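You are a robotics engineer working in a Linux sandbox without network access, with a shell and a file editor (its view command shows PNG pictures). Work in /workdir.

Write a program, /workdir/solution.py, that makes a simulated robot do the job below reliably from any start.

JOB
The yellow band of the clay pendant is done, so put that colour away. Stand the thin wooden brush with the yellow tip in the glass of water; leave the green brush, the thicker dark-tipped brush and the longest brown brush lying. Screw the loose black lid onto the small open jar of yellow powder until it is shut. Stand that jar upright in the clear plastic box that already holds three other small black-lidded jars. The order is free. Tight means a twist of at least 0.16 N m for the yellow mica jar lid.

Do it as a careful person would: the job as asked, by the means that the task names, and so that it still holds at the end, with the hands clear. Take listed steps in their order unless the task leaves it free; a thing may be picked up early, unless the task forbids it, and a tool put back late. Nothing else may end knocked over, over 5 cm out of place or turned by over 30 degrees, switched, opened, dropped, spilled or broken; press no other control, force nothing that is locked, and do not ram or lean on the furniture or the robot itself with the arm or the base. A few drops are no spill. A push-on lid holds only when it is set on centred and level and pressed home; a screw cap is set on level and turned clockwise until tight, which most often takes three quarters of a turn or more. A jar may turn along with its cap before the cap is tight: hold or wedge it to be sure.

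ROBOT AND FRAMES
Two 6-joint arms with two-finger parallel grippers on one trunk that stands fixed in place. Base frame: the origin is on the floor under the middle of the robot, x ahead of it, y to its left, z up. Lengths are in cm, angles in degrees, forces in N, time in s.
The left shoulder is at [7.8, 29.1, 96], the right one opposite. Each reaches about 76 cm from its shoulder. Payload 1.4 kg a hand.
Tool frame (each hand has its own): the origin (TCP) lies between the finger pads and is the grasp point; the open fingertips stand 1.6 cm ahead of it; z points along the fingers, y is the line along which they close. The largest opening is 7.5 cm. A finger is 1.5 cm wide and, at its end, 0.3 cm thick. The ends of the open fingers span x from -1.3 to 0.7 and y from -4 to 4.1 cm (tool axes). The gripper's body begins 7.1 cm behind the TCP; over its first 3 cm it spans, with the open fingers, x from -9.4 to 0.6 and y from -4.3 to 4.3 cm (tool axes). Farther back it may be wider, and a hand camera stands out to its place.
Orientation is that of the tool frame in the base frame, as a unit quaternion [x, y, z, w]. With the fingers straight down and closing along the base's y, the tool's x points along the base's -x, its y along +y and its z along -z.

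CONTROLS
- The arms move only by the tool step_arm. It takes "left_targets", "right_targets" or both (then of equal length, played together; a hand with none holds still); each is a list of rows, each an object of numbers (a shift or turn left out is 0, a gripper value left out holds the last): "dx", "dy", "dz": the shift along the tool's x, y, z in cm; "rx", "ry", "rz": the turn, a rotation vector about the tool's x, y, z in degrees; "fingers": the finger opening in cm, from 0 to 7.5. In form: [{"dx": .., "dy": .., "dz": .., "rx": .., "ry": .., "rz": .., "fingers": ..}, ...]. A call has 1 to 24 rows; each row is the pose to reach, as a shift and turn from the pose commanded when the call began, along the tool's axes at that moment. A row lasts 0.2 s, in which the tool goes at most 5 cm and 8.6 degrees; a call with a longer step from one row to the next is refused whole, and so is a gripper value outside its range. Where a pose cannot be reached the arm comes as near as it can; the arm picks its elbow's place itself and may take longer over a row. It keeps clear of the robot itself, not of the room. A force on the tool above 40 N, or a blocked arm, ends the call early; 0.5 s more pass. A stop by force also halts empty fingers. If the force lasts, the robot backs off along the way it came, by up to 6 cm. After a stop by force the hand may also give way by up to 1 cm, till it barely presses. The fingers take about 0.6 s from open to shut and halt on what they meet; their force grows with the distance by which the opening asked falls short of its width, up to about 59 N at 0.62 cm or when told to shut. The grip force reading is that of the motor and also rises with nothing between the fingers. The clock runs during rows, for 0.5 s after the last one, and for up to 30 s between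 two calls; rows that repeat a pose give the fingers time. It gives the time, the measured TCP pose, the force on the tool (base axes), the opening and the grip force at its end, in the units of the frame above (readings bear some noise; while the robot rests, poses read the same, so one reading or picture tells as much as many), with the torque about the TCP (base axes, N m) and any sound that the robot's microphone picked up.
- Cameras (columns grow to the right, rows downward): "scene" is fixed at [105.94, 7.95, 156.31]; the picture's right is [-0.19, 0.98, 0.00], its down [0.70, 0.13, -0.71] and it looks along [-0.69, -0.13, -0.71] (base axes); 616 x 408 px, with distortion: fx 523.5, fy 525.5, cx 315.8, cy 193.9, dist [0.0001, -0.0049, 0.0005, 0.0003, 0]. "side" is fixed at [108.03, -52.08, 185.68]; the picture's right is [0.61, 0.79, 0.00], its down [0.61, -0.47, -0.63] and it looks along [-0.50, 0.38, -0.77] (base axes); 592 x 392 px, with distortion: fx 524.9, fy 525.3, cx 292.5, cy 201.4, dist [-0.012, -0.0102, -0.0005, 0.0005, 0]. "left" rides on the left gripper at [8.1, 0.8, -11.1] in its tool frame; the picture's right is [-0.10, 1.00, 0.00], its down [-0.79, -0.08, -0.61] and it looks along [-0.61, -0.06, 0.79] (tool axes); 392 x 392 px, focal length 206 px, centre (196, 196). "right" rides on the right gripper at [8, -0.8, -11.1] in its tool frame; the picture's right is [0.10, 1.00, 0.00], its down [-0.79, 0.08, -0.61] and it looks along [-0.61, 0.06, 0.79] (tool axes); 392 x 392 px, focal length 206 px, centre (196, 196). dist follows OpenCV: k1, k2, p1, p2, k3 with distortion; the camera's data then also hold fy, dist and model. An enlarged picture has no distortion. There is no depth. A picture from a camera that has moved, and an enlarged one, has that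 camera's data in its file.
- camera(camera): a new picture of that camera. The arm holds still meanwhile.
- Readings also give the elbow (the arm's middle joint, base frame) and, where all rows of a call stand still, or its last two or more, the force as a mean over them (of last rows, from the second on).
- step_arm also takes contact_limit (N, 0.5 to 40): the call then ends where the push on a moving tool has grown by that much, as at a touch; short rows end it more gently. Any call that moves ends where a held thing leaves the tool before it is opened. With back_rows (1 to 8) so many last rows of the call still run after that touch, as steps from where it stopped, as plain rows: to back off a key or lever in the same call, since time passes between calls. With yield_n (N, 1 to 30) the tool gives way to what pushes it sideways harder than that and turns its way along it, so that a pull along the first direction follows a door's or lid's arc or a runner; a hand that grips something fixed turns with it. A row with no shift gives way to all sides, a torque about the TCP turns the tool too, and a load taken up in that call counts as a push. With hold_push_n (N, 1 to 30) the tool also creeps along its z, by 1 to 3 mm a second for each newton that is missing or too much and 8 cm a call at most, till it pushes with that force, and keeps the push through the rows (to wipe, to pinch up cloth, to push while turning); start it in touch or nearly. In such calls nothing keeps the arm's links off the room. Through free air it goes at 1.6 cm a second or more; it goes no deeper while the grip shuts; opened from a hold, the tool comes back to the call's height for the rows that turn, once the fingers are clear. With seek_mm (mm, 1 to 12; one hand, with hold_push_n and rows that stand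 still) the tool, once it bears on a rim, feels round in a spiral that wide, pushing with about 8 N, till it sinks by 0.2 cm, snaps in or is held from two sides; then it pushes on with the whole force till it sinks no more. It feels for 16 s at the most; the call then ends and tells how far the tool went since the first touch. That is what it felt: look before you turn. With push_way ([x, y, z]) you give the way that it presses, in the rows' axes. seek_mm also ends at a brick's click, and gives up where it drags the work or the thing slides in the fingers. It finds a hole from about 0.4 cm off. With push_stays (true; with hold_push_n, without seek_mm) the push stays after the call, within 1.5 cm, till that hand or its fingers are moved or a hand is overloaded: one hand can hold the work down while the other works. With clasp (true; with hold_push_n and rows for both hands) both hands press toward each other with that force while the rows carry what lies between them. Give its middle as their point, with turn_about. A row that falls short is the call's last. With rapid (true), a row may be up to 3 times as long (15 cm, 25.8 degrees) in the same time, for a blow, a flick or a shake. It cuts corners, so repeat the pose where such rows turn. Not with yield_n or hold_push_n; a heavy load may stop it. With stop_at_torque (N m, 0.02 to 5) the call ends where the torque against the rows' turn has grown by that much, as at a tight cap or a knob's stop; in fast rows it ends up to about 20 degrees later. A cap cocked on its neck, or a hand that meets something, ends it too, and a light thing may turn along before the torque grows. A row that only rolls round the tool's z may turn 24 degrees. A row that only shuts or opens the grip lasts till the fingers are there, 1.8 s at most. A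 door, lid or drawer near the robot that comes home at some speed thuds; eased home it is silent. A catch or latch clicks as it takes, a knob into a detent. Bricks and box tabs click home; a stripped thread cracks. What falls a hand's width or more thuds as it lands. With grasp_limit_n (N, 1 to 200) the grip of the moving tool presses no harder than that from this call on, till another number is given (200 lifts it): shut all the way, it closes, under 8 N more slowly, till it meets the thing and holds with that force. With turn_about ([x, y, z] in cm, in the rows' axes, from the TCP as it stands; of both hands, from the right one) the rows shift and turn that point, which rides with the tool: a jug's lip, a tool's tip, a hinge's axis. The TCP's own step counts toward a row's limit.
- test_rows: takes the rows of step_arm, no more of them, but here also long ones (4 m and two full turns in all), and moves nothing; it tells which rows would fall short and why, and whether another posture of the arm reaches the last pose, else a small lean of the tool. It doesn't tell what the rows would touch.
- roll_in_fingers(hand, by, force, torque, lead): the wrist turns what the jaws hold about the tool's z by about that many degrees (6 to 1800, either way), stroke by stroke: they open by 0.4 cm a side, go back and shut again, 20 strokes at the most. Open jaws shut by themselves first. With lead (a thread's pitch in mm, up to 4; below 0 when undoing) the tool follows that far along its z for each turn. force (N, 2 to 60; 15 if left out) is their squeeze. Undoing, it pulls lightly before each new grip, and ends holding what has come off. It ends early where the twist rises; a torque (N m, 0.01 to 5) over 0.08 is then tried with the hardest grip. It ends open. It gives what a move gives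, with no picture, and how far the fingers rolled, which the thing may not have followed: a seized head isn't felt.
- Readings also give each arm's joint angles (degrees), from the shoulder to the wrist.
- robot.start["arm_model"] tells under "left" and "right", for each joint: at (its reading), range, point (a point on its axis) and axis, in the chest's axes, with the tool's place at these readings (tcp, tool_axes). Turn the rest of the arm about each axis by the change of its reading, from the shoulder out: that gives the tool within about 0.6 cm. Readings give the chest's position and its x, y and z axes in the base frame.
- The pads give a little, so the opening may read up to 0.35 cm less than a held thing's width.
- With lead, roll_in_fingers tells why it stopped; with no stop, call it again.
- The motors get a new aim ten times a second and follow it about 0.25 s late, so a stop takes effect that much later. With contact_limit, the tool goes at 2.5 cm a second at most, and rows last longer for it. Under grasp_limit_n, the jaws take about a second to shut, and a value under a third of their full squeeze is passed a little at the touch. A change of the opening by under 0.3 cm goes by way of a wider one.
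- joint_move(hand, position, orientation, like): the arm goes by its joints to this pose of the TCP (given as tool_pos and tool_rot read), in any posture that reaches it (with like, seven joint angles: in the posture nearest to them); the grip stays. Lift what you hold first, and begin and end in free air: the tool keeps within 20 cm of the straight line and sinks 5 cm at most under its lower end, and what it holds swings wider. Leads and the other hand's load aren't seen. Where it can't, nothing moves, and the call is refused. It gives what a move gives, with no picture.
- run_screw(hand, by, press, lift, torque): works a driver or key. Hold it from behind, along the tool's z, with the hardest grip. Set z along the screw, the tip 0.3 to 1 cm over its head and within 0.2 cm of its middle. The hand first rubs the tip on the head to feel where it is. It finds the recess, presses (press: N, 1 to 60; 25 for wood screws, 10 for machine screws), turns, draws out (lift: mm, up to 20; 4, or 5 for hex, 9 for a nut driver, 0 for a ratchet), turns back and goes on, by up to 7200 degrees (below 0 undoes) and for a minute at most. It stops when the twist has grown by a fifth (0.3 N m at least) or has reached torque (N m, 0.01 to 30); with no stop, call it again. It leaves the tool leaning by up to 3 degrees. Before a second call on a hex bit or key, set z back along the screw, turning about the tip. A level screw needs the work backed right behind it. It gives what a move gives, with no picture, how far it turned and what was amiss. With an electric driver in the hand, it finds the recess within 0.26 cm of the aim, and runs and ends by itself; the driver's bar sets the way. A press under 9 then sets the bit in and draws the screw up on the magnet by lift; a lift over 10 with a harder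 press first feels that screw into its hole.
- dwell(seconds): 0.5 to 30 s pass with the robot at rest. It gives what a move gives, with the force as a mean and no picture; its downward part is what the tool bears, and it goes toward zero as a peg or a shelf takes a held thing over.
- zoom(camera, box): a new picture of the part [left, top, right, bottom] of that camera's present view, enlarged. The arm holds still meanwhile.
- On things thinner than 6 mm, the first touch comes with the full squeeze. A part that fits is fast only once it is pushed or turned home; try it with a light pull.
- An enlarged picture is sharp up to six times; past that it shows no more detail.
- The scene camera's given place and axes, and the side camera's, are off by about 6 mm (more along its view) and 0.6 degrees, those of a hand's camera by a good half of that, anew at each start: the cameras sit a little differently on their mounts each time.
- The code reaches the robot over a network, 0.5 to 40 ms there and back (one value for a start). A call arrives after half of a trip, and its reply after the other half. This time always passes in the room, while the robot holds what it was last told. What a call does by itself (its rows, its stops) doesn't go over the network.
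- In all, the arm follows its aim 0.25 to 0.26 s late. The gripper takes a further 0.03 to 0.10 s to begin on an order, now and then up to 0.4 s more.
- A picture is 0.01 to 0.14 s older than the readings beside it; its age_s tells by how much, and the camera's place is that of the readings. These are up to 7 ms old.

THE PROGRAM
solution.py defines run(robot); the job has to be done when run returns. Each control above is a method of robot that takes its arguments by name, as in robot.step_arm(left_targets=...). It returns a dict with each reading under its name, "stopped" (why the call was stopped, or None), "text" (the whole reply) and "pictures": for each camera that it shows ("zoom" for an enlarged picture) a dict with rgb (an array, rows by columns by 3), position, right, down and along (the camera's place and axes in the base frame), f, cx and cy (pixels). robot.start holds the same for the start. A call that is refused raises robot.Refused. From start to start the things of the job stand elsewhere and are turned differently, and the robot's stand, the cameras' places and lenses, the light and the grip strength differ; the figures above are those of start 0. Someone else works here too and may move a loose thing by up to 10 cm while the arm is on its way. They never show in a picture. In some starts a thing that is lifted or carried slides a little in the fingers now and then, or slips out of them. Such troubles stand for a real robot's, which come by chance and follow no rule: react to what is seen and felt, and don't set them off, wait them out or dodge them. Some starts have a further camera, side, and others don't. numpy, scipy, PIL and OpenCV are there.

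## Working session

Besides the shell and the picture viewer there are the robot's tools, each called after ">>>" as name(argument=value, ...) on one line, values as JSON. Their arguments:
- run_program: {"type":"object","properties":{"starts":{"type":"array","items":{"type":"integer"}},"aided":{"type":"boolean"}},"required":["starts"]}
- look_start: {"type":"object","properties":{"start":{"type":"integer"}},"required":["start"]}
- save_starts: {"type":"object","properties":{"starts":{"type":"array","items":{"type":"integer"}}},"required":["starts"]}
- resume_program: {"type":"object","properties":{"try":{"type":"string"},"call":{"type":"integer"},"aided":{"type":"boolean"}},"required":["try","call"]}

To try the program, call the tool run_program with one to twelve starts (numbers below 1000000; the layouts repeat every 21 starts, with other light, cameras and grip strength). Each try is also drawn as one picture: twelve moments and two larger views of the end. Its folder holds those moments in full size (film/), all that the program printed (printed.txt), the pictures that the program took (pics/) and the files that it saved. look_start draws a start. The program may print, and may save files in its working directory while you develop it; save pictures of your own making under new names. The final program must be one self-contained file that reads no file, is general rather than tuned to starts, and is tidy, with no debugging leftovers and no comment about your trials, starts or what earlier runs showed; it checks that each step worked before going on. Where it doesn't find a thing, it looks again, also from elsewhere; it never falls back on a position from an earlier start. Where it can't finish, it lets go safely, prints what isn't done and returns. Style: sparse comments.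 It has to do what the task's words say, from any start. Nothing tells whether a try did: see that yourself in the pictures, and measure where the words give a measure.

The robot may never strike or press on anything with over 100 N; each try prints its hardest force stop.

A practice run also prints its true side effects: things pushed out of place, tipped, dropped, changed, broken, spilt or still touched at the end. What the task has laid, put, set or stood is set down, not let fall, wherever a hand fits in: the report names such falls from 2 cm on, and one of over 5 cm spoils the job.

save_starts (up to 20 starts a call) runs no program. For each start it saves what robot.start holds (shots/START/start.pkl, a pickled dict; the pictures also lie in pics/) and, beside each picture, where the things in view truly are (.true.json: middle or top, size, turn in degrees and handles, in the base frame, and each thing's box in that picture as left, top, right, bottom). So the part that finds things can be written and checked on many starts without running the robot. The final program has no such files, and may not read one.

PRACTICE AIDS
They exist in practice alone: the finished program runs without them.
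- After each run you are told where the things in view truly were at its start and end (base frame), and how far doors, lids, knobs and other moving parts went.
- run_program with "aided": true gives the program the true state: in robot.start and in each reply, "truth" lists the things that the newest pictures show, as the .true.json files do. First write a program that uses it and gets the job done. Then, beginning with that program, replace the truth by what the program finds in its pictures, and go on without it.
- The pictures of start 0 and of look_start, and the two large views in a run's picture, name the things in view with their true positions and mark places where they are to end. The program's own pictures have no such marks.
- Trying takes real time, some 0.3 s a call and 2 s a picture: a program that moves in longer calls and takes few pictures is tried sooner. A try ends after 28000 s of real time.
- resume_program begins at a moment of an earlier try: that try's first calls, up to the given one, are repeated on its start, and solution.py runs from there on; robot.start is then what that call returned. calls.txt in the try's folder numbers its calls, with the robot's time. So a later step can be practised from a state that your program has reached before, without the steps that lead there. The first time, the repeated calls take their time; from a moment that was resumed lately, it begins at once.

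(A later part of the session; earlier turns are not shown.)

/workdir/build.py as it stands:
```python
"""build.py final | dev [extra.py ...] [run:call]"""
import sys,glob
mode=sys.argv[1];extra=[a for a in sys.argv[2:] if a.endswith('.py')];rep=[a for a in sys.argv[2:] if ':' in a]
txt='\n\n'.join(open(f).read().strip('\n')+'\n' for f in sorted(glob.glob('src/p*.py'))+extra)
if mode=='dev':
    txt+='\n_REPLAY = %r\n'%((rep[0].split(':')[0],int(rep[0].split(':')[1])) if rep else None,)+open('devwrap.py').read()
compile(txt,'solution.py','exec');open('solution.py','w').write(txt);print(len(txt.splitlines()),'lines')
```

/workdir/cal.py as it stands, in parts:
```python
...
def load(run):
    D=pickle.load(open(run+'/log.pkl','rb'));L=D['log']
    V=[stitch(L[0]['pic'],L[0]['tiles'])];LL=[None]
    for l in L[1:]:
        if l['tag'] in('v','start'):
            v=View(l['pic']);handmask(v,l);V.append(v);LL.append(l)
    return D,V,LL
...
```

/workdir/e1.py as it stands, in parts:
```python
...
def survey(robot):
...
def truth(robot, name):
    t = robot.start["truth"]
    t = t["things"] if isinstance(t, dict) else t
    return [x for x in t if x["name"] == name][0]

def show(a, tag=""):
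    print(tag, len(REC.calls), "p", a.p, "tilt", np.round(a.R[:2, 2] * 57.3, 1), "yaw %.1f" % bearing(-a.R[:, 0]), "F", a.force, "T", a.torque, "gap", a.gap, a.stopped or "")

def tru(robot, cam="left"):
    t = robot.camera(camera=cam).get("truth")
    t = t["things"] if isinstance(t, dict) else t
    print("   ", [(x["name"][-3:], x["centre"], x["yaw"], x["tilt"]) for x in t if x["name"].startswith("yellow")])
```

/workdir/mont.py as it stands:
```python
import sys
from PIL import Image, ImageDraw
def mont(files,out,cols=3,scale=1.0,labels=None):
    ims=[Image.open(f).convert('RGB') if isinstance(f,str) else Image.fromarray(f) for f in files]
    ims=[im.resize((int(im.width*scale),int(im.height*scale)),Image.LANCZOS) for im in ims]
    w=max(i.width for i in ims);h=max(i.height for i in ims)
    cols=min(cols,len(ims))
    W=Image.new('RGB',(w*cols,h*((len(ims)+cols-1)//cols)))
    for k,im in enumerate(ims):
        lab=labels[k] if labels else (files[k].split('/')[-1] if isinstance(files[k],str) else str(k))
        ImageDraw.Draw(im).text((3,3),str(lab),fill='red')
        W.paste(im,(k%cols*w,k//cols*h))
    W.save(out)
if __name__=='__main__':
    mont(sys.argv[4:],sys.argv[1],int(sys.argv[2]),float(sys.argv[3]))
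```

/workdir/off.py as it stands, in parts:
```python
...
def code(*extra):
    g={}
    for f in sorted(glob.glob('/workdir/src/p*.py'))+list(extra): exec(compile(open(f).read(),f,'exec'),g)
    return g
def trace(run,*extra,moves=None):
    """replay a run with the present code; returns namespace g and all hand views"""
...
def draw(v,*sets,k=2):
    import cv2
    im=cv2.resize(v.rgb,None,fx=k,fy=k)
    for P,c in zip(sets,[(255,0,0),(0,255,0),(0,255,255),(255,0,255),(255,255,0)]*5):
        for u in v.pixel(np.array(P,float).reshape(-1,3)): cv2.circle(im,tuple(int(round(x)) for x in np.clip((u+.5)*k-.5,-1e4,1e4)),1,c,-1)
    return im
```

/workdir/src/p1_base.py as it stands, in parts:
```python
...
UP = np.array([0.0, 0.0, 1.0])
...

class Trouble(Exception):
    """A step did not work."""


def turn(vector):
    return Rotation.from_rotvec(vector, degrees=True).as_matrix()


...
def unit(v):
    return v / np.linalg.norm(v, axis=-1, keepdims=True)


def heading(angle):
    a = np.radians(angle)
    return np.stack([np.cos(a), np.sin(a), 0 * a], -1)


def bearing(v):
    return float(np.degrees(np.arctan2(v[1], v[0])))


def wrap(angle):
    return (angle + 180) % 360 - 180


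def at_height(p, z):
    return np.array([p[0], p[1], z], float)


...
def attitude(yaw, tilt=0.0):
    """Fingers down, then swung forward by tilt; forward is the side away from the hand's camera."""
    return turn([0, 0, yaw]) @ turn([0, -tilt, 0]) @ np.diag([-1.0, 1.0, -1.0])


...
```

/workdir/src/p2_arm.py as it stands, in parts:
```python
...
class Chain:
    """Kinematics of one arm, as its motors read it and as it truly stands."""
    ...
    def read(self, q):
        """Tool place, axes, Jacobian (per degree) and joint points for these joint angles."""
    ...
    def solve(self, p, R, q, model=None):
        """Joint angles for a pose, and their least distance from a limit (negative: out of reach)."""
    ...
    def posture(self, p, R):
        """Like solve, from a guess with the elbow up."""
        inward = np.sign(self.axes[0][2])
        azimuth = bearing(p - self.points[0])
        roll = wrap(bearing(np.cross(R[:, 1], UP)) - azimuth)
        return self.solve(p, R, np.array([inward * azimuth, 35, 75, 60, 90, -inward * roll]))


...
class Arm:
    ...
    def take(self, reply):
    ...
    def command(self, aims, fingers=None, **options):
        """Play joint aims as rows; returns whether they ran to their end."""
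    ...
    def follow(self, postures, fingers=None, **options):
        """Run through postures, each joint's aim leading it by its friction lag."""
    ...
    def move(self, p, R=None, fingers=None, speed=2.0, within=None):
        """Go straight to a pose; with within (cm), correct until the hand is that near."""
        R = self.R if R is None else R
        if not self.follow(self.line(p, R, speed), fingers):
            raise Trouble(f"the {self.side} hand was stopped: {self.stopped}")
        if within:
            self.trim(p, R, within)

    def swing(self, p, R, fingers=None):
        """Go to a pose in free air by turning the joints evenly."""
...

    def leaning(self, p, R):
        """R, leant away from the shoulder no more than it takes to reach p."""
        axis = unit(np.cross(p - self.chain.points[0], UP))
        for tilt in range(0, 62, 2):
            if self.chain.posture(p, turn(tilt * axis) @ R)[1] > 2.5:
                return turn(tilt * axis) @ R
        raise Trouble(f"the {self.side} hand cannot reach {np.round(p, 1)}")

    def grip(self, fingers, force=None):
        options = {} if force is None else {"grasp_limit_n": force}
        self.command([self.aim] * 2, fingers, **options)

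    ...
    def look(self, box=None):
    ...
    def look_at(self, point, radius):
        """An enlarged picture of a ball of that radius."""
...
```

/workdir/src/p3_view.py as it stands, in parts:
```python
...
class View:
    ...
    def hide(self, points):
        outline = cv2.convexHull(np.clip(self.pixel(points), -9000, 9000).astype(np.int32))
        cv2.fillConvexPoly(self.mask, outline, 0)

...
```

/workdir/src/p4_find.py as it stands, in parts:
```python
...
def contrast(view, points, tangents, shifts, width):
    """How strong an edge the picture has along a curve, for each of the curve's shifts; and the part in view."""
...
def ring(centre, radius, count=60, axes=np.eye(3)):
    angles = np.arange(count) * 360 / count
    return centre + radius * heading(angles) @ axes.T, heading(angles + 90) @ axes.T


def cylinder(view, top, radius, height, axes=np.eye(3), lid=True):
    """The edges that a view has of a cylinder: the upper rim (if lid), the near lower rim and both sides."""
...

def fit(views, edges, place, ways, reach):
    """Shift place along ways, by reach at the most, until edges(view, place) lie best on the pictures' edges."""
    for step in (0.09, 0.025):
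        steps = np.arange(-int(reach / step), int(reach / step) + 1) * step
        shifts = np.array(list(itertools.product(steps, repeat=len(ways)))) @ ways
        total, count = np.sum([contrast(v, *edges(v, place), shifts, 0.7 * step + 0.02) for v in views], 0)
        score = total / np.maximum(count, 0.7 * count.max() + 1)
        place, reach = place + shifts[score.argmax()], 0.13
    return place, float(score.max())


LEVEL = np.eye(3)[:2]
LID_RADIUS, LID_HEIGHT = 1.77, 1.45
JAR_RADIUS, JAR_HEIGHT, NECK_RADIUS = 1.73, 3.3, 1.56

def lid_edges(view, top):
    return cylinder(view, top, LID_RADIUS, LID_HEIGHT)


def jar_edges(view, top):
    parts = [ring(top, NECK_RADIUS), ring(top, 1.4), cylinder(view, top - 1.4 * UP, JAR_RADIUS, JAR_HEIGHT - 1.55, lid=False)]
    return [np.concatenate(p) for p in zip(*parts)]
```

```bash
cd /workdir
cat > tmp/a.py <<'EOF'
import sys;sys.path.insert(0,'.')
from off import *
globals().update(code())
st=pickle.load(open('shots/0/start.pkl','rb'))
L,Rr=Chain(st,'left'),Chain(st,'right')
res=[]
for x in (30,35,40,45):
 for y in (0,8,16):
  for z in (98,103,108):
   for az in (45,65,85):     # right hand heading
    for tilt in (20,30,40):  # jar tilt, top leaning along az (away from right hand)
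     P=np.array([x,y,z],float);rel=128
     RB=attitude(az,rel-tilt);qb,mb=Rr.posture(P-2.5*UP,RB)
     if mb<10: continue
     T=turn(tilt*np.cross(UP,heading(az)))
     ms=[L.posture(P,T@attitude(w))[1] for w in range(-140,101,30)]
     res.append((sum(m>10 for m in ms),x,y,z,az,tilt,round(mb),np.round(qb),np.round(ms)))
res.sort(key=lambda r:(-min(r[0],6),r[5],-r[6]))
for r in res[:25]: print(*r)
EOF
time python3 tmp/a.py
```

```text
8 40 16 98 85 30 13 [ 42.  43. 110. -75.  47.   7.] [-6. 17. 15. 13. 13. 13. 15. 17. 15.]
8 35 8 103 85 30 11 [ 37.  21. 134. -77.  43.   9.] [13. 15. 13. 12. 12. 14. 16. 18. -3.]
8 30 8 108 85 40 43 [ 44.  -1. 132. -39.  49.  -2.] [15. 14. 12. 11. 12. 13. 14. 15. -4.]
8 30 16 103 85 40 39 [ 53.  17. 124. -49.  58.  -1.] [-5. 12. 12. 11. 11. 12. 12. 12. 12.]
8 35 8 103 85 40 38 [ 38.  13. 129. -50.  43.  -2.] [11. 22. 20. 18. 18. 20. 22. 23. -0.]
7 40 8 103 85 40 37 [ 34.  20. 119. -47.  39.  -3.] [ 6. 16. 13. 11. 11. 13. 16. 19.  2.]
8 30 8 103 85 40 36 [ 44.   6. 138. -52.  49.  -2.] [16. 25. 24. 23. 23. 24. 25. 26. -4.]
8 40 16 98 85 40 36 [ 42.  36. 108. -52.  47.  -2.] [-11.  18.  16.  15.  14.  15.  17.  19.  19.]
7 30 0 108 85 40 33 [ 31. -13. 142. -36.  36.  -3.] [ 24.  21.  19.  18.  19.  21.  24.  10. -22.]
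7 45 8 98 85 40 33 [ 30.  35. 110. -52.  35.  -3.] [ 2. 21. 17. 14. 13. 15. 19. 23.  4.]
8 35 16 98 85 40 31 [ 47.  30. 119. -57.  52.  -2.] [-8. 22. 21. 20. 19. 20. 21. 22. 19.]
7 40 8 98 85 40 30 [ 34.  28. 122. -58.  39.  -3.] [ 6. 28. 25. 23. 23. 25. 27. 30.  2.]
8 35 0 103 85 40 29 [ 26.   4. 139. -50.  31.  -3.] [ 24.  28.  26.  24.  25.  27.  30.  15. -17.]
8 35 0 108 85 40 29 [ 26.  -3. 133. -37.  31.  -3.] [ 19.  16.  12.  10.  12.  15.  18.  15. -17.]
8 30 16 98 85 40 27 [ 53.  25. 127. -61.  58.  -1.] [-5. 23. 23. 23. 23. 23. 23. 24. 19.]
7 30 0 103 85 40 26 [ 31.  -5. 149. -51.  36.  -3.] [ 30.  33.  31.  30.  31.  33.  36.  10. -22.]
8 35 8 98 85 40 26 [ 38.  22. 133. -62.  43.  -2.] [11. 33. 31. 30. 30. 31. 33. 30. -0.]
8 40 0 98 85 40 26 [ 23.  22. 132. -60.  28.  -4.] [ 19.  34.  30.  28.  28.  31.  34.  19. -13.]
8 40 0 103 85 40 26 [ 23.  13. 128. -48.  28.  -4.] [ 19.  21.  17.  15.  15.  19.  23.  19. -13.]
8 35 0 98 85 40 23 [ 26.  15. 143. -65.  31.  -3.] [ 24.  40.  37.  36.  36.  38.  41.  15. -17.]
8 45 0 98 85 40 23 [ 20.  29. 120. -55.  25.  -4.] [15. 25. 20. 15. 15. 19. 24. 22. -9.]
8 30 8 98 85 40 22 [ 44.  16. 142. -66.  49.  -2.] [16. 37. 35. 35. 35. 35. 37. 27. -4.]
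7 30 0 98 85 40 20 [ 31.   7. 154. -68.  36.  -3.] [ 30.  45.  43.  42.  42.  44.  40.  10. -22.]
8 30 0 103 65 40 19 [ 41. -14. 156. -51.  66.  -1.] [ 16.  14.  12.  11.  12.  14.  17.  16. -15.]
7 30 8 98 65 40 19 [ 53.  12. 148. -69.  79.  -0.] [ 8. 18. 17. 16. 17. 18. 19. 20.  3.]
real	0m7.911s
user	0m7.671s
sys	0m0.154s
```

```bash
cd /workdir && cat > tmp/a.py <<'EOF'
import sys;sys.path.insert(0,'.')
from off import *
globals().update(code())
st=pickle.load(open('shots/0/start.pkl','rb'))
L,Rr=Chain(st,'left'),Chain(st,'right')
res=[]
for x in (28,32,36):
 for y in (3,8,13):
  for z in (101,104):
   for az in (80,90,100):
    for tilt in (30,35,40):
     P=np.array([x,y,z],float);rel=125
     RB=attitude(az,rel-tilt);qb,mb=Rr.posture(P-2.5*UP,RB);mb=min(mb,Rr.posture(P-2.5*UP-9*RB[:,2],RB)[1])
     if mb<12: continue
     T=turn(tilt*np.cross(UP,heading(az)))
     ms=[L.posture(P,T@attitude(w))[1] for w in range(-120,61,30)]
     res.append((round(min(mb,*ms)),x,y,z,az,tilt,round(mb),np.round(qb),np.round(ms)))
for t in(30,35,40):
  for r in sorted([r for r in res if r[5]==t],key=lambda r:-r[0])[:5]: print(*r)
EOF
time python3 tmp/a.py
```

```text
14 28 13 104 90 30 15 [ 50.  15. 133. -66.  50.   4.] [15. 15. 14. 14. 14. 15. 15.]
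13 28 8 104 80 30 13 [ 48.   5. 146. -67.  58.   3.] [15. 14. 13. 13. 14. 15. 16.]
12 32 13 104 90 30 15 [ 45.  20. 127. -64.  45.   5.] [14. 13. 12. 12. 12. 13. 14.]
9 28 13 104 80 30 17 [ 54.  12. 137. -65.  64.   2.] [10.  9.  9.  9.  9.  9. 10.]
9 32 8 104 80 30 15 [ 43.  10. 140. -67.  53.   4.] [12. 11. 10.  9. 10. 12. 14.]
23 28 13 101 90 35 24 [ 50.  17. 133. -61.  50.  -0.] [25. 24. 23. 23. 23. 24. 24.]
23 32 8 101 90 35 23 [ 39.  15. 135. -61.  39.  -0.] [30. 28. 27. 26. 27. 29. 30.]
22 28 8 104 90 35 24 [ 44.   4. 140. -55.  44.  -0.] [25. 23. 22. 22. 23. 24. 25.]
22 28 13 101 100 35 22 [ 47.  20. 128. -59.  37.  -0.] [31. 30. 29. 29. 29. 30. 30.]
22 28 13 104 100 35 22 [ 47.  16. 126. -52.  37.  -0.] [24. 23. 23. 22. 22. 23. 23.]
26 28 8 104 90 40 29 [ 45.   1. 136. -41.  45.  -5.] [29. 27. 26. 26. 27. 28. 29.]
25 28 8 101 90 40 25 [ 45.   6. 139. -49.  45.  -5.] [35. 34. 33. 33. 34. 35. 34.]
25 28 13 101 90 40 31 [ 51.  14. 131. -48.  51.  -4.] [27. 26. 26. 25. 26. 26. 26.]
25 32 8 101 90 40 25 [ 40.  12. 132. -47.  40.  -6.] [33. 32. 31. 30. 31. 32. 34.]
24 32 13 101 90 40 33 [ 46.  18. 124. -46.  46.  -5.] [25. 25. 24. 24. 24. 25. 26.]
real	0m2.213s
user	0m2.269s
sys	0m0.087s
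```

```bash
cd /workdir
cat > e2.py <<'EOF'
def run(robot):
    arms, over, views = survey(robot)
    L = arms["left"]
    lid, jar = (np.array(truth(robot, n)["centre"]) for n in ("yellow mica jar lid", "yellow mica jar"))
    p = at_height(jar, 91)
    L.swing(p, L.leaning(p, attitude(0)))
    for yaw in (100, 50, 0, -50, -95):
        p = at_height(jar, 86.5)
        L.move(p, L.leaning(p, attitude(yaw)), within=0.2)
        L.look_at(jar + 0.5 * UP, 3)
        L.look_at(lid, 3)
EOF
python3 build.py dev e1.py e2.py 012_start0:45
```

```text
759 lines
```

>>> resume_program(try="012_start0", call=45, aided=true)

```text
start 0: the program ran to its end; ended at 59 s after 18 calls; force stops 0; side effects: none; picture: runs/014_start0/film.png
truly, at the start (base frame, cm): round paint brush middle [36.2, 16.5, 80.4], turned 92.0 degrees; water cup top [39.5, 3.1, 80.7], turned -90.0 degrees; yellow mica jar middle [46.1, 15.5, 81.8], turned 161.0 degrees; clear pigment box top [63.9, -15.6, 80.1], turned -116.0 degrees; short paint brush middle [39.2, 14.5, 80.4], turned -79.0 degrees; brush water glass middle [39.5, 3.2, 83.9], turned -90.0 degrees; order form middle [37.1, -23.2, 80.0], its own corners [[30.6, -9.0, 80.1], [29.6, -36.9, 80.0], [43.6, -37.4, 80.0], [44.6, -9.5, 80.0]], 100% lying open; thin paint brush middle [42.4, 16.7, 80.4], turned -69.0 degrees; yellow mica jar lid middle [43.0, 9.0, 80.8], turned -90.0 degrees; long paint brush middle [44.9, -0.8, 80.5], turned -7.0 degrees; clay scrap middle [49.0, -24.4, 84.6], turned 168.0 degrees; clear plastic bag middle [48.8, -24.3, 84.5]; packing slip middle [47.4, -19.8, 80.0], its own corners [[42.7, -8.7, 80.0], [38.9, -28.3, 80.0], [52.1, -30.9, 80.0], [55.9, -11.3, 80.0]], 100%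 lying open; clay scrap middle [48.8, -24.6, 83.9], turned -124.0 degrees; paper scrap middle [43.7, 26.5, 80.3], its own corners [[37.3, 29.0, 80.7], [43.1, 19.7, 81.3], [50.2, 23.9, 80.8], [44.3, 33.4, 80.4]], 100% lying open; clay scrap middle [49.2, -24.3, 83.2], turned -170.0 degrees
truly, at the end (base frame, cm): round paint brush middle [36.2, 16.5, 80.4], turned 92.0 degrees; water cup top [39.5, 3.1, 80.7], turned -90.0 degrees; yellow mica jar middle [46.1, 15.5, 81.8], turned 161.0 degrees; clear pigment box top [63.9, -15.6, 80.1], turned -116.0 degrees; silicone mat middle [48.5, 17.3, 80.1], turned -90.0 degrees; thin paint brush middle [42.4, 16.7, 80.4], turned -69.0 degrees; needle tool middle [51.8, 18.8, 80.5], turned -32.0 degrees; bead pot lid middle [52.2, 11.6, 81.2], turned 67.0 degrees; short paint brush middle [39.2, 14.5, 80.4], turned -79.0 degrees; yellow mica jar lid middle [43.0, 9.0, 80.8], turned -90.0 degrees; bead pot middle [52.2, 11.6, 80.7], turned 67.0 degrees; paper scrap middle [43.7, 26.5, 80.3], its own corners [[37.3, 29.0, 80.7], [43.1, 19.7, 81.3], [50.2, 23.9, 80.8], [44.3, 33.4, 80.4]], 100% lying open; oval clay pendant middle [45.0, 27.3, 80.3], turned -60.0 degrees; glitter pot lid middle [47.9, 2.9, 80.9], turned -70.0 degrees; glitter pot middle [47.9, 2.9, 80.6], turned -70.0 degrees; brush water glass middle [39.5, 3.2, 83.9], turned -90.0 degrees
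left True [ 0.2   0.04 -0.18]
right True [-0.48 -0.35 -0.15]
216 [227  34  60  93 132 149 129 128 106  65 103 124] [79.92 79.94 79.97 80.02] [array([-0.18, -0.03, -0.02, -7.96, -0.24,  3.5 ]), array([-0.14,  0.02, -0.  , -0.43, -0.35, -0.66])]
calls 63
```

```bash
cd /workdir && cat > tmp/a.py <<'EOF'
import sys;sys.path.insert(0,'.')
from off import *
from mont import mont
from scipy.optimize import minimize
g,got=trace('014_start0','own');globals().update(g)
J=got[-10::2];Ld=got[-9::2]
def best(V,f,x0,steps):
    x=np.array(x0,float)
    for w in (0.05,0.025):
        c=lambda x:-(lambda a:a[0][0]/a[1][0])(np.sum([contrast(v,*f(v,x),np.zeros((1,3)),w) for v in V],0))
        r=minimize(c,x,method='Nelder-Mead',options=dict(initial_simplex=x+np.vstack([np.zeros(len(x)),np.diag(steps)]),xatol=1e-3));x=r.x
    return x,r.fun
c,s=fit(J,jar_edges,np.array([46.2,15.3,83.4]),np.eye(3),.6);print('jar all',c,s)
for v in J:
    c1,s=fit([v],jar_edges,c,np.eye(3),.6)
    print(c1,round(s,2),'r at common z',best([v],lambda v,x:ring([x[0],x[1],c[2]],x[2]),[*c[:2],1.56],[.03]*3)[0].round(3).tolist(),best([v],lambda v,x:ring([x[0],x[1],c[2]],x[2]),[*c[:2],1.4],[.03]*3)[0].round(3).tolist())
l,s=fit(Ld[:4],lid_edges,np.array([43.1,8.7,81.5]),np.eye(3),.6);print('lid all',l,s)
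for v in Ld:
    print(fit([v],lid_edges,l,np.eye(3),.6),best([v],lambda v,x:cylinder(v,np.r_[x[:2],l[2]],x[2],x[3]),[*l[:2],1.78,1.45],[.03]*4)[0].round(3).tolist())
mont([draw(v,jar_edges(v,c)[0],k=1) for v in J]+[draw(v,lid_edges(v,l)[0],k=1) for v in Ld],'tmp/m.png',5,1)
EOF
python3 tmp/a.py | tail -12
```

```text
jar all [46.16 15.19 83.59] 0.46241988157614683
[46.04 15.43 83.15] 0.59 r at common z [46.084, 15.196, 1.538] [46.086, 15.206, 1.376]
[46.25 15.28 83.36] 0.63 r at common z [46.157, 15.175, 1.544] [46.165, 15.178, 1.387]
[46.61 15.07 83.54] 0.64 r at common z [46.023, 15.225, 1.585] [46.213, 15.208, 1.44]
[46.41 15.19 83.49] 0.65 r at common z [46.235, 15.22, 1.467] [46.234, 15.219, 1.467]
[46.18 15.19 83.27] 0.62 r at common z [46.226, 15.266, 1.465] [46.086, 15.278, 1.411]
lid all [43.3   8.66 82.07] 0.3834151983261108
(array([43.05,  8.82, 81.53]), 0.5315353144770083) [43.197, 8.777, 1.677, 1.723]
(array([43.2 ,  8.73, 81.49]), 0.602170163934881) [43.303, 8.654, 1.782, 1.398]
(array([43.51,  8.5 , 81.61]), 0.6001817368969475) [43.374, 8.738, 1.727, 1.397]
(array([43.33,  8.52, 81.48]), 0.5731056063782936) [43.389, 8.641, 1.722, 1.464]
(array([43.1 ,  8.63, 81.4 ]), 0.5999313665896046) [42.918, 9.07, 1.909, 1.224]
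```

View /workdir/tmp/m.png

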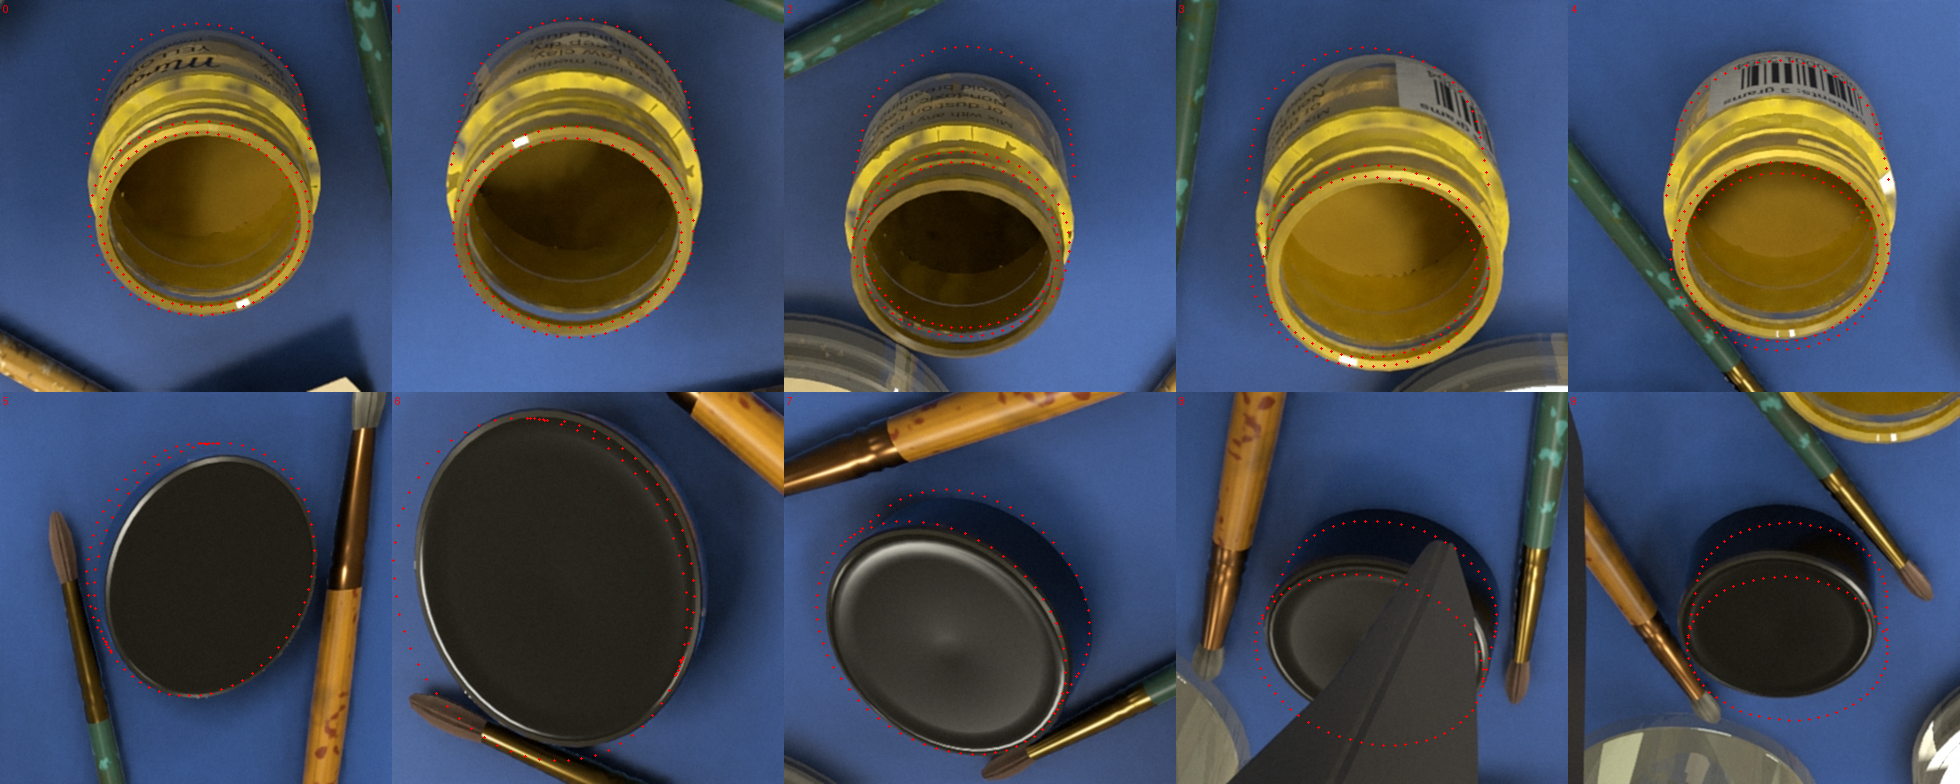

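```bash
cd /workdir
python3 - <<'EOF'
s=open('src/p4_find.py').read()
old=s[s.index('def fit(views'):s.index('LEVEL =')]
new='''def fit(view, edges, place, reach, depth=0.5):
    """Move place, by reach across the view and depth along it, until edges(place) lie best on the picture's edges."""
    along = unit(place - view.C)
    across = unit(np.cross(along, view.R[:, 1]))
    ways = np.array([across, np.cross(along, across), along])
    for step in (0.08, 0.025):
        steps = [np.arange(-int(r / s), int(r / s) + 1) * s for r, s in ((reach, step), (reach, step), (depth, 2.5 * step))]
        shifts = np.stack(np.meshgrid(*steps), -1).reshape(-1, 3) @ ways
        total, count = contrast(view, *edges(view, place), shifts, 0.7 * step + 0.02)
        score = total / np.maximum(count, 0.7 * count.max() + 1)
        place, reach, depth = place + shifts[score.argmax()], 0.11, min(depth, 0.26)
    return place, float(score.max())


'''
s=s.replace(old,new).replace("LEVEL = np.eye(3)[:2]\n","")
s=s[:s.index('def lid_edges')]+'''def lid_edges(view, top, axes=np.eye(3)):
    return cylinder(view, top, LID_RADIUS, LID_HEIGHT, axes)


def jar_edges(view, top):
    parts = [ring(top, NECK_RADIUS), ring(top, 1.4), cylinder(view, top - 1.4 * UP, JAR_RADIUS, JAR_HEIGHT - 1.55, lid=False)]
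    return [np.concatenate(p) for p in zip(*parts)]
'''
open('src/p4_find.py','w').write(s)
s=open('src/p2_arm.py').read()
s=s.replace('''    def leaning(self''','''    def screw(self, point, axis, angle, step=8.0, **options):
        """Turn the hand clockwise about a point, as seen against axis; returns the angle that it went."""
        p, R, postures, q = self.p, self.R, [], self.q
        for a in np.linspace(0, angle, int(np.ceil(abs(angle) / step)) + 1)[1:]:
            M = turn(-a * axis)
            q, margin = self.chain.solve(point + M @ (p - point) - a / 360 * THREAD_PITCH * axis, M @ R, q)
            if margin < 1:
                break
            postures.append(q)
        if postures:
            self.follow(postures, **options)
        went = np.degrees(np.arctan2(np.cross(self.R[:, 1], R[:, 1]) @ axis, self.R[:, 1] @ R[:, 1]))
        return angle / 2 + wrap(went - angle / 2)

    def leaning(self''')
open('src/p2_arm.py','w').write(s)
s=open('src/p1_base.py').read()
s=s.replace("\n\nclass Trouble","THREAD_PITCH = 0.33\n\n\nclass Trouble",1)
open('src/p1_base.py','w').write(s)
EOF
cat > e2.py <<'EOF'
FLIP = np.diag([-1.0, 1.0, -1.0])
def run(robot):
    arms, over, views = survey(robot)
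    L, B = arms["left"], arms["right"]
    lid, jar = (np.array(truth(robot, n)["centre"]) for n in ("yellow mica jar lid", "yellow mica jar"))
    lid[2], jar[2] = 81.55, 83.4
    R = attitude(35)
    p = at_height(lid, 91.5)
    L.swing(p, L.leaning(p, R), fingers=5)
    L.move(lid + 3 * UP, R, within=0.2)
    lid, s = fit(L.look_at(lid, 3), lid_edges, lid, 1); print(lid, s)
    L.move(lid - R @ [0.1, 0, 0.4], R, within=0.12); show(L)
    L.grip(0, 200); show(L)
    L.move(at_height(L.p, 87.5), R)
    R = attitude(95)
    L.move(jar + 5.5 * UP, L.leaning(jar + 5.5 * UP, R), within=0.2); show(L)
    v = L.look_at(jar + 2 * UP, 4.5)
    top, s = fit(v, lambda v, t: lid_edges(v, t, L.R @ FLIP), L.p + L.R @ [.1, 0, .35], 0.5)
    held = L.R.T @ (top - L.p); print(held, s)
    v.hide(np.concatenate([ring(top - h * UP, LID_RADIUS + 0.1)[0] for h in (0, LID_HEIGHT)]))
    jar, s = fit(v, jar_edges, jar, 1); print(jar, s)
    L.move(jar + (LID_HEIGHT + 0.3) * UP - R @ held, R, within=0.1); show(L)
    tru(robot)
    L.command([L.aim] * 12, hold_push_n=5); show(L)
    tru(robot)
    print(L.screw(L.p + L.R @ held, UP, 190, hold_push_n=7)); show(L)
    tru(robot)
    L.move(L.p + 1.5 * UP, attitude(bearing(-L.R[:, 0])), speed=0.5); show(L)
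    L.look_at(L.p - 2 * UP, 4)
    tru(robot)
    p = at_height(L.p, 92)
    L.move(p, L.leaning(p, L.R))
    P, T = np.array([32, 10, 102.]), turn([-35, 0, 0])
    L.swing(P, T @ attitude(55)); show(L)
    axis = -L.R[:, 2]
    foot = L.p + L.R @ held - 3.75 * axis
    RB = attitude(90, 90)
    B.swing(foot - 9 * RB[:, 2] + 0.6 * axis, RB, fingers=6.5); show(B)
    B.look(); B.look_at(foot + 1.5 * axis, 4)
    B.move(foot - 4.5 * RB[:, 2] + 0.6 * axis, RB, within=0.2); show(B)
    B.look(); B.look_at(foot + 1.5 * axis, 4)
    L.look(); over.look_at(foot, 5, height=25)
    tru(robot, "right")
EOF
python3 build.py dev e1.py e2.py 012_start0:45
```

```text
808 lines
```

>>> resume_program(try="012_start0", call=45, aided=true)

```text
start 0: the program ran to its end; ended at 84 s after 39 calls; force stops 0; side effects: jar yellow/cap is still touched; picture: runs/015_start0/film.png
truly, at the start (base frame, cm): round paint brush middle [36.2, 16.5, 80.4], turned 92.0 degrees; water cup top [39.5, 3.1, 80.7], turned -90.0 degrees; yellow mica jar middle [46.1, 15.5, 81.8], turned 161.0 degrees; clear pigment box top [63.9, -15.6, 80.1], turned -116.0 degrees; short paint brush middle [39.2, 14.5, 80.4], turned -79.0 degrees; brush water glass middle [39.5, 3.2, 83.9], turned -90.0 degrees; order form middle [37.1, -23.2, 80.0], its own corners [[30.6, -9.0, 80.1], [29.6, -36.9, 80.0], [43.6, -37.4, 80.0], [44.6, -9.5, 80.0]], 100% lying open; thin paint brush middle [42.4, 16.7, 80.4], turned -69.0 degrees; yellow mica jar lid middle [43.0, 9.0, 80.8], turned -90.0 degrees; long paint brush middle [44.9, -0.8, 80.5], turned -7.0 degrees; clay scrap middle [49.0, -24.4, 84.6], turned 168.0 degrees; clear plastic bag middle [48.8, -24.3, 84.5]; packing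 slip middle [47.4, -19.8, 80.0], its own corners [[42.7, -8.7, 80.0], [38.9, -28.3, 80.0], [52.1, -30.9, 80.0], [55.9, -11.3, 80.0]], 100% lying open; clay scrap middle [48.8, -24.6, 83.9], turned -124.0 degrees; paper scrap middle [43.7, 26.5, 80.3], its own corners [[37.3, 29.0, 80.7], [43.1, 19.7, 81.3], [50.2, 23.9, 80.8], [44.3, 33.4, 80.4]], 100% lying open; clay scrap middle [49.2, -24.3, 83.2], turned -170.0 degrees
truly, at the end (base frame, cm): round paint brush middle [36.2, 16.5, 80.4], turned 92.0 degrees; water cup top [39.5, 3.1, 80.6], turned -90.0 degrees; yellow mica jar middle [46.1, 15.5, 81.8], turned 150.0 degrees; clear pigment box top [63.9, -15.6, 80.1], turned -116.0 degrees; yellow mica jar lid middle [32.0, 9.6, 101.1], turned -69.0 degrees; brush water glass middle [39.5, 3.2, 83.9], turned -90.0 degrees; short paint brush middle [39.2, 14.5, 80.4], turned -79.0 degrees; long paint brush middle [44.9, -0.8, 80.5], turned -7.0 degrees; glitter pot lid middle [47.9, 2.9, 80.9], turned -70.0 degrees; glitter pot middle [47.9, 2.9, 80.6], turned -70.0 degrees; thin paint brush middle [42.4, 16.7, 80.4], turned -69.0 degrees; green mica jar lid middle [55.0, 2.0, 83.0], turned 35.0 degrees; bead pot lid middle [52.2, 11.6, 81.2], turned 67.0 degrees; silicone mat middle [48.5, 17.3, 80.1], turned -90.0 degrees; bead pot middle [52.2, 11.6, 80.7], turned 67.0 degrees; green mica jar middle [55.0, 2.0, 81.8], turned 35.0 degrees
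left True [ 0.2   0.04 -0.18]
right True [-0.48 -0.35 -0.15]
216 [227  34  60  93 132 149 129 128 106  65 103 124] [79.92 79.94 79.97 80.02] [array([-0.18, -0.03, -0.02, -7.96, -0.24,  3.5 ]), array([-0.14,  0.02, -0.  , -0.43, -0.35, -0.66])]
[43.16  8.66 81.29] 0.49294479688008624
 56 p [43.24  8.69 81.58] tilt [ 0.1 -0.1] yaw 35.0 F [-0.5  0.4 -0.5] T [-0.04  0.01 -0.02] gap 5.0 
 57 p [43.36  8.62 81.69] tilt [ 0.4 -0.2] yaw 35.0 F [-0.65  0.62 -0.08] T [-0.02  0.04  0.  ] gap 3.48 
 59 p [46.15 15.34 88.92] tilt [ 0.3 -0.2] yaw 95.0 F [ 3.9 -1.3  0. ] T [-0.03  0.   -0.04] gap 3.48 
[ 0.11 -0.02  0.11] 0.6804377457191204
[46.08 15.58 83.06] 0.5226956881009616
 62 p [46.01 15.64 84.88] tilt [ 0.2 -0. ] yaw 95.1 F [-3.6 -0.2 -1.4] T [-0.01 -0.01  0.04] gap 3.48 
    [('jar', [46.1, 15.5, 81.8], 161.0, 0), ('lid', [46.0, 15.6, 84.3], -31.0, 1)]
 64 p [46.21 15.54 84.8 ] tilt [ 1.1 -0.7] yaw 95.0 F [ 3.8  -1.08  4.94] T [ 0.04 -0.02  0.05] gap 3.48 
    [('jar', [46.1, 15.5, 81.8], 161.0, 1), ('lid', [46.2, 15.5, 84.2], -31.0, 3)]
94.2276756950613
 66 p [45.05 15.46 85.03] tilt [-2.6 -2. ] yaw 0.7 F [ 1.  -1.  11.6] T [-0.01 -0.27  0.12] gap 3.48 
    [('jar', [46.0, 15.5, 81.8], 151.0, 2), ('lid', [44.2, 15.6, 84.2], -125.0, 4)]
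 68 p [44.99 15.34 84.9 ] tilt [-0.3  0.6] yaw -0.4 F [ 1.8 -1.8  5.6] T [-0.12 -0.11  0.05] gap 3.48 
    [('jar', [46.1, 15.5, 81.8], 150.0, 0), ('lid', [44.4, 15.6, 84.1], -126.0, 1)]
 72 p [ 31.93   9.98 101.62] tilt [ -0.  -32.1] yaw 48.6 F [ 4.1 -0.7  0. ] T [ 0.04 -0.04 -0.03] gap 3.48 
 73 p [32.1  -0.94 98.87] tilt [-0.  57.3] yaw 16.9 F [ 2.  -0.1  1.4] T [-0.01  0.09 -0.04] gap 6.51 
 77 p [31.95  3.48 98.94] tilt [-0.  57.3] yaw -64.3 F [-1.4 -0.3 -0.2] T [ 0.01 -0.02 -0.04] gap 6.51 
    [('jar', [46.1, 15.5, 81.8], 150.0, 0), ('lid', [32.0, 9.6, 101.1], -69.0, 35)]
calls 84
```

```bash
cd /workdir && cat > rc.py <<'EOF'
"""rc.py run n [n..] : print recorded calls"""
import sys,pickle,numpy as np
np.set_printoptions(suppress=True,linewidth=220,precision=2)
d=pickle.load(open(f'runs/{sys.argv[1]}/rec.pkl','rb'))
for n in sys.argv[2:]:
    name,kw,r=d['calls'][int(n)-1]
    print('==',n,name,{k:(len(v),np.round(list(v[-1].values()),2).tolist()) if 'targets' in k else v for k,v in kw.items()})
    if isinstance(r,tuple): print(r);continue
    side=[s for s in('left','right') if s+'_targets' in kw] or ['left','right']
    print(' | '.join(l for l in r['text'].split('\n') if not l.startswith(('chest',)+tuple({'left','right'}-set(side))) and 'elbow' not in l and 'rot' not in l))
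EOF
python3 rc.py 015_start0 64 66 68; python3 rc.py 012_start0 67 69 71 73
```

```text
== 64 step_arm {'left_targets': (12, [0.0, 0.0, 0.0, 0.0, 0.0, 0.0]), 'hold_push_n': 5}
time_s: 65.1 | left_tool_pos: [46.16, 15.95, 84.55] | left_force: [3.8, -0.9, 6.0] | left_mean force: [3.8, -1.08, 4.94] | left_wrist_torque: [0.04, -0.02, 0.05] | left_finger_gap: 3.48 | left_grip_force: 58.7 | left_joint angles: [13.5, 42.5, 0.0, 77.3, 67.0, 89.8, 104.8] | left joints allow a turn about the tool's z of: [230.0, -10.0]
== 66 step_arm {'left_targets': (12, [-0.41, -0.28, -0.38, -2.52, 1.61, 95.41]), 'hold_push_n': 7}
time_s: 68.1 | left_tool_pos: [45.36, 16.34, 85.75] | left_force: [1.0, -1.0, 11.6] | left_wrist_torque: [-0.01, -0.27, 0.12] | left_finger_gap: 3.48 | left_grip_force: 59.1 | left_joint angles: [16.7, 60.0, 0.0, 45.2, 85.0, 87.6, 13.7] | left joints allow a turn about the tool's z of: [130.0, -100.0]
== 68 step_arm {'left_targets': (7, [0.26, -0.05, -1.79, -2.3, -3.35, -0.09])}
time_s: 70.0 | left_tool_pos: [45.3, 16.3, 85.55] | left_force: [1.8, -1.8, 5.6] | left_wrist_torque: [-0.12, -0.11, 0.05] | left_finger_gap: 3.48 | left_grip_force: 58.9 | left_joint angles: [18.1, 57.6, 0.0, 49.4, 81.6, 90.7, 13.9] | left joints allow a turn about the tool's z of: [130.0, -100.0]
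== 67 step_arm {'left_targets': (12, [0.0, 0.0, 0.0, 0.0, 0.0, 0.0]), 'hold_push_n': 6}
time_s: 67.8 | left_tool_pos: [46.48, 16.16, 85.47] | left_force: [4.5, -1.2, 7.5] | left_mean force: [5.31, -1.52, 5.86] | left_wrist_torque: [0.13, -0.25, 0.03] | left_finger_gap: 3.48 | left_grip_force: 35.3 | left_joint angles: [14.7, 55.5, 0.0, 53.0, 79.1, 90.1, 46.2] | left joints allow a turn about the tool's z of: [170.0, -70.0]
== 69 step_arm {'left_targets': (4, [24.0]), 'hold_push_n': 10, 'turn_about': [0.08500000000000549, -0.049999999999997935, 0.4199999999999987]}
time_s: 69.1 | left_tool_pos: [46.49, 16.28, 84.77] | left_force: [4.2, -0.3, 5.7] | left_wrist_torque: [0.02, -0.11, 0.04] | left_finger_gap: 3.48 | left_grip_force: 35.1 | left_joint angles: [16.1, 58.3, 0.0, 49.5, 79.3, 89.5, 24.4] | left joints allow a turn about the tool's z of: [140.0, -90.0]
== 71 step_arm {'left_targets': (4, [24.0]), 'hold_push_n': 10, 'turn_about': [0.08500000000000549, -0.049999999999997935, 0.4199999999999987]}
time_s: 70.6 | left_tool_pos: [46.39, 16.22, 84.79] | left_force: [-5.7, 1.9, 8.2] | left_wrist_torque: [-0.02, -0.24, 0.06] | left_finger_gap: 3.48 | left_grip_force: 35.4 | left_joint angles: [18.4, 58.9, 0.0, 48.3, 79.4, 89.4, 2.2] | left joints allow a turn about the tool's z of: [120.0, -120.0]
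== 73 step_arm {'left_targets': (4, [24.0]), 'hold_push_n': 10, 'turn_about': [0.08500000000000549, -0.049999999999997935, 0.4199999999999987]}
time_s: 71.9 | left_tool_pos: [46.38, 16.22, 84.72] | left_force: [8.2, -3.0, 11.1] | left_wrist_torque: [-0.11, -0.16, 0.12] | left_finger_gap: 3.48 | left_grip_force: 35.5 | left_joint angles: [20.6, 57.9, 0.0, 50.1, 78.5, 89.3, -19.6] | left joints allow a turn about the tool's z of: [100.0, -140.0]
```

```bash
cd /workdir
python3 - <<'EOF'
s=open('e2.py').read()
s=s[:s.index('    L.command([L.aim] * 12, hold_push_n=5)')]
s+='''    print("####")
    for dx, dy in ((0, 0), (0.25, 0), (-0.25, 0), (0, 0.25), (0, -0.25), (0.15, 0.15)):
        L.move(jar + [dx, dy, LID_HEIGHT + 0.3] - R @ held, R, within=0.08)
        tru(robot); p0 = L.p
        r = robot.step_arm(left_targets=[{}] * 6, hold_push_n=5, seek_mm=4); L.take(r)
        print(L.p - p0, np.round(L.R[:2, 2] * 57.3, 1), L.force, r["time_s"], r["text"].split("\\n")[0][:200] if not r["text"].startswith("time") else r["stopped"]); tru(robot)
        r = robot.step_arm(left_targets=[{"dz": -0.5 * k} for k in range(1, 9)]); L.take(r)
        print("  up4:", L.p - p0, np.round(L.R[:2, 2] * 57.3, 1)); L.aim = L.q + L.SAG
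        L.move(jar + 5.5 * UP, R, within=0.2)
        v = L.look_at(jar + 2 * UP, 4.5)
        top, s = fit(v, lambda v, t: lid_edges(v, t, L.R @ FLIP), L.p + L.R @ held, 0.5)
        held = L.R.T @ (top - L.p)
        v.hide(np.concatenate([ring(top - h * UP, LID_RADIUS + 0.1)[0] for h in (0, LID_HEIGHT)]))
        jar, s = fit(v, jar_edges, jar, 1); print(held, jar)
'''
open('e3.py','w').write(s)
EOF
python3 build.py dev e1.py e3.py 015_start0:63
```

```text
802 lines
```

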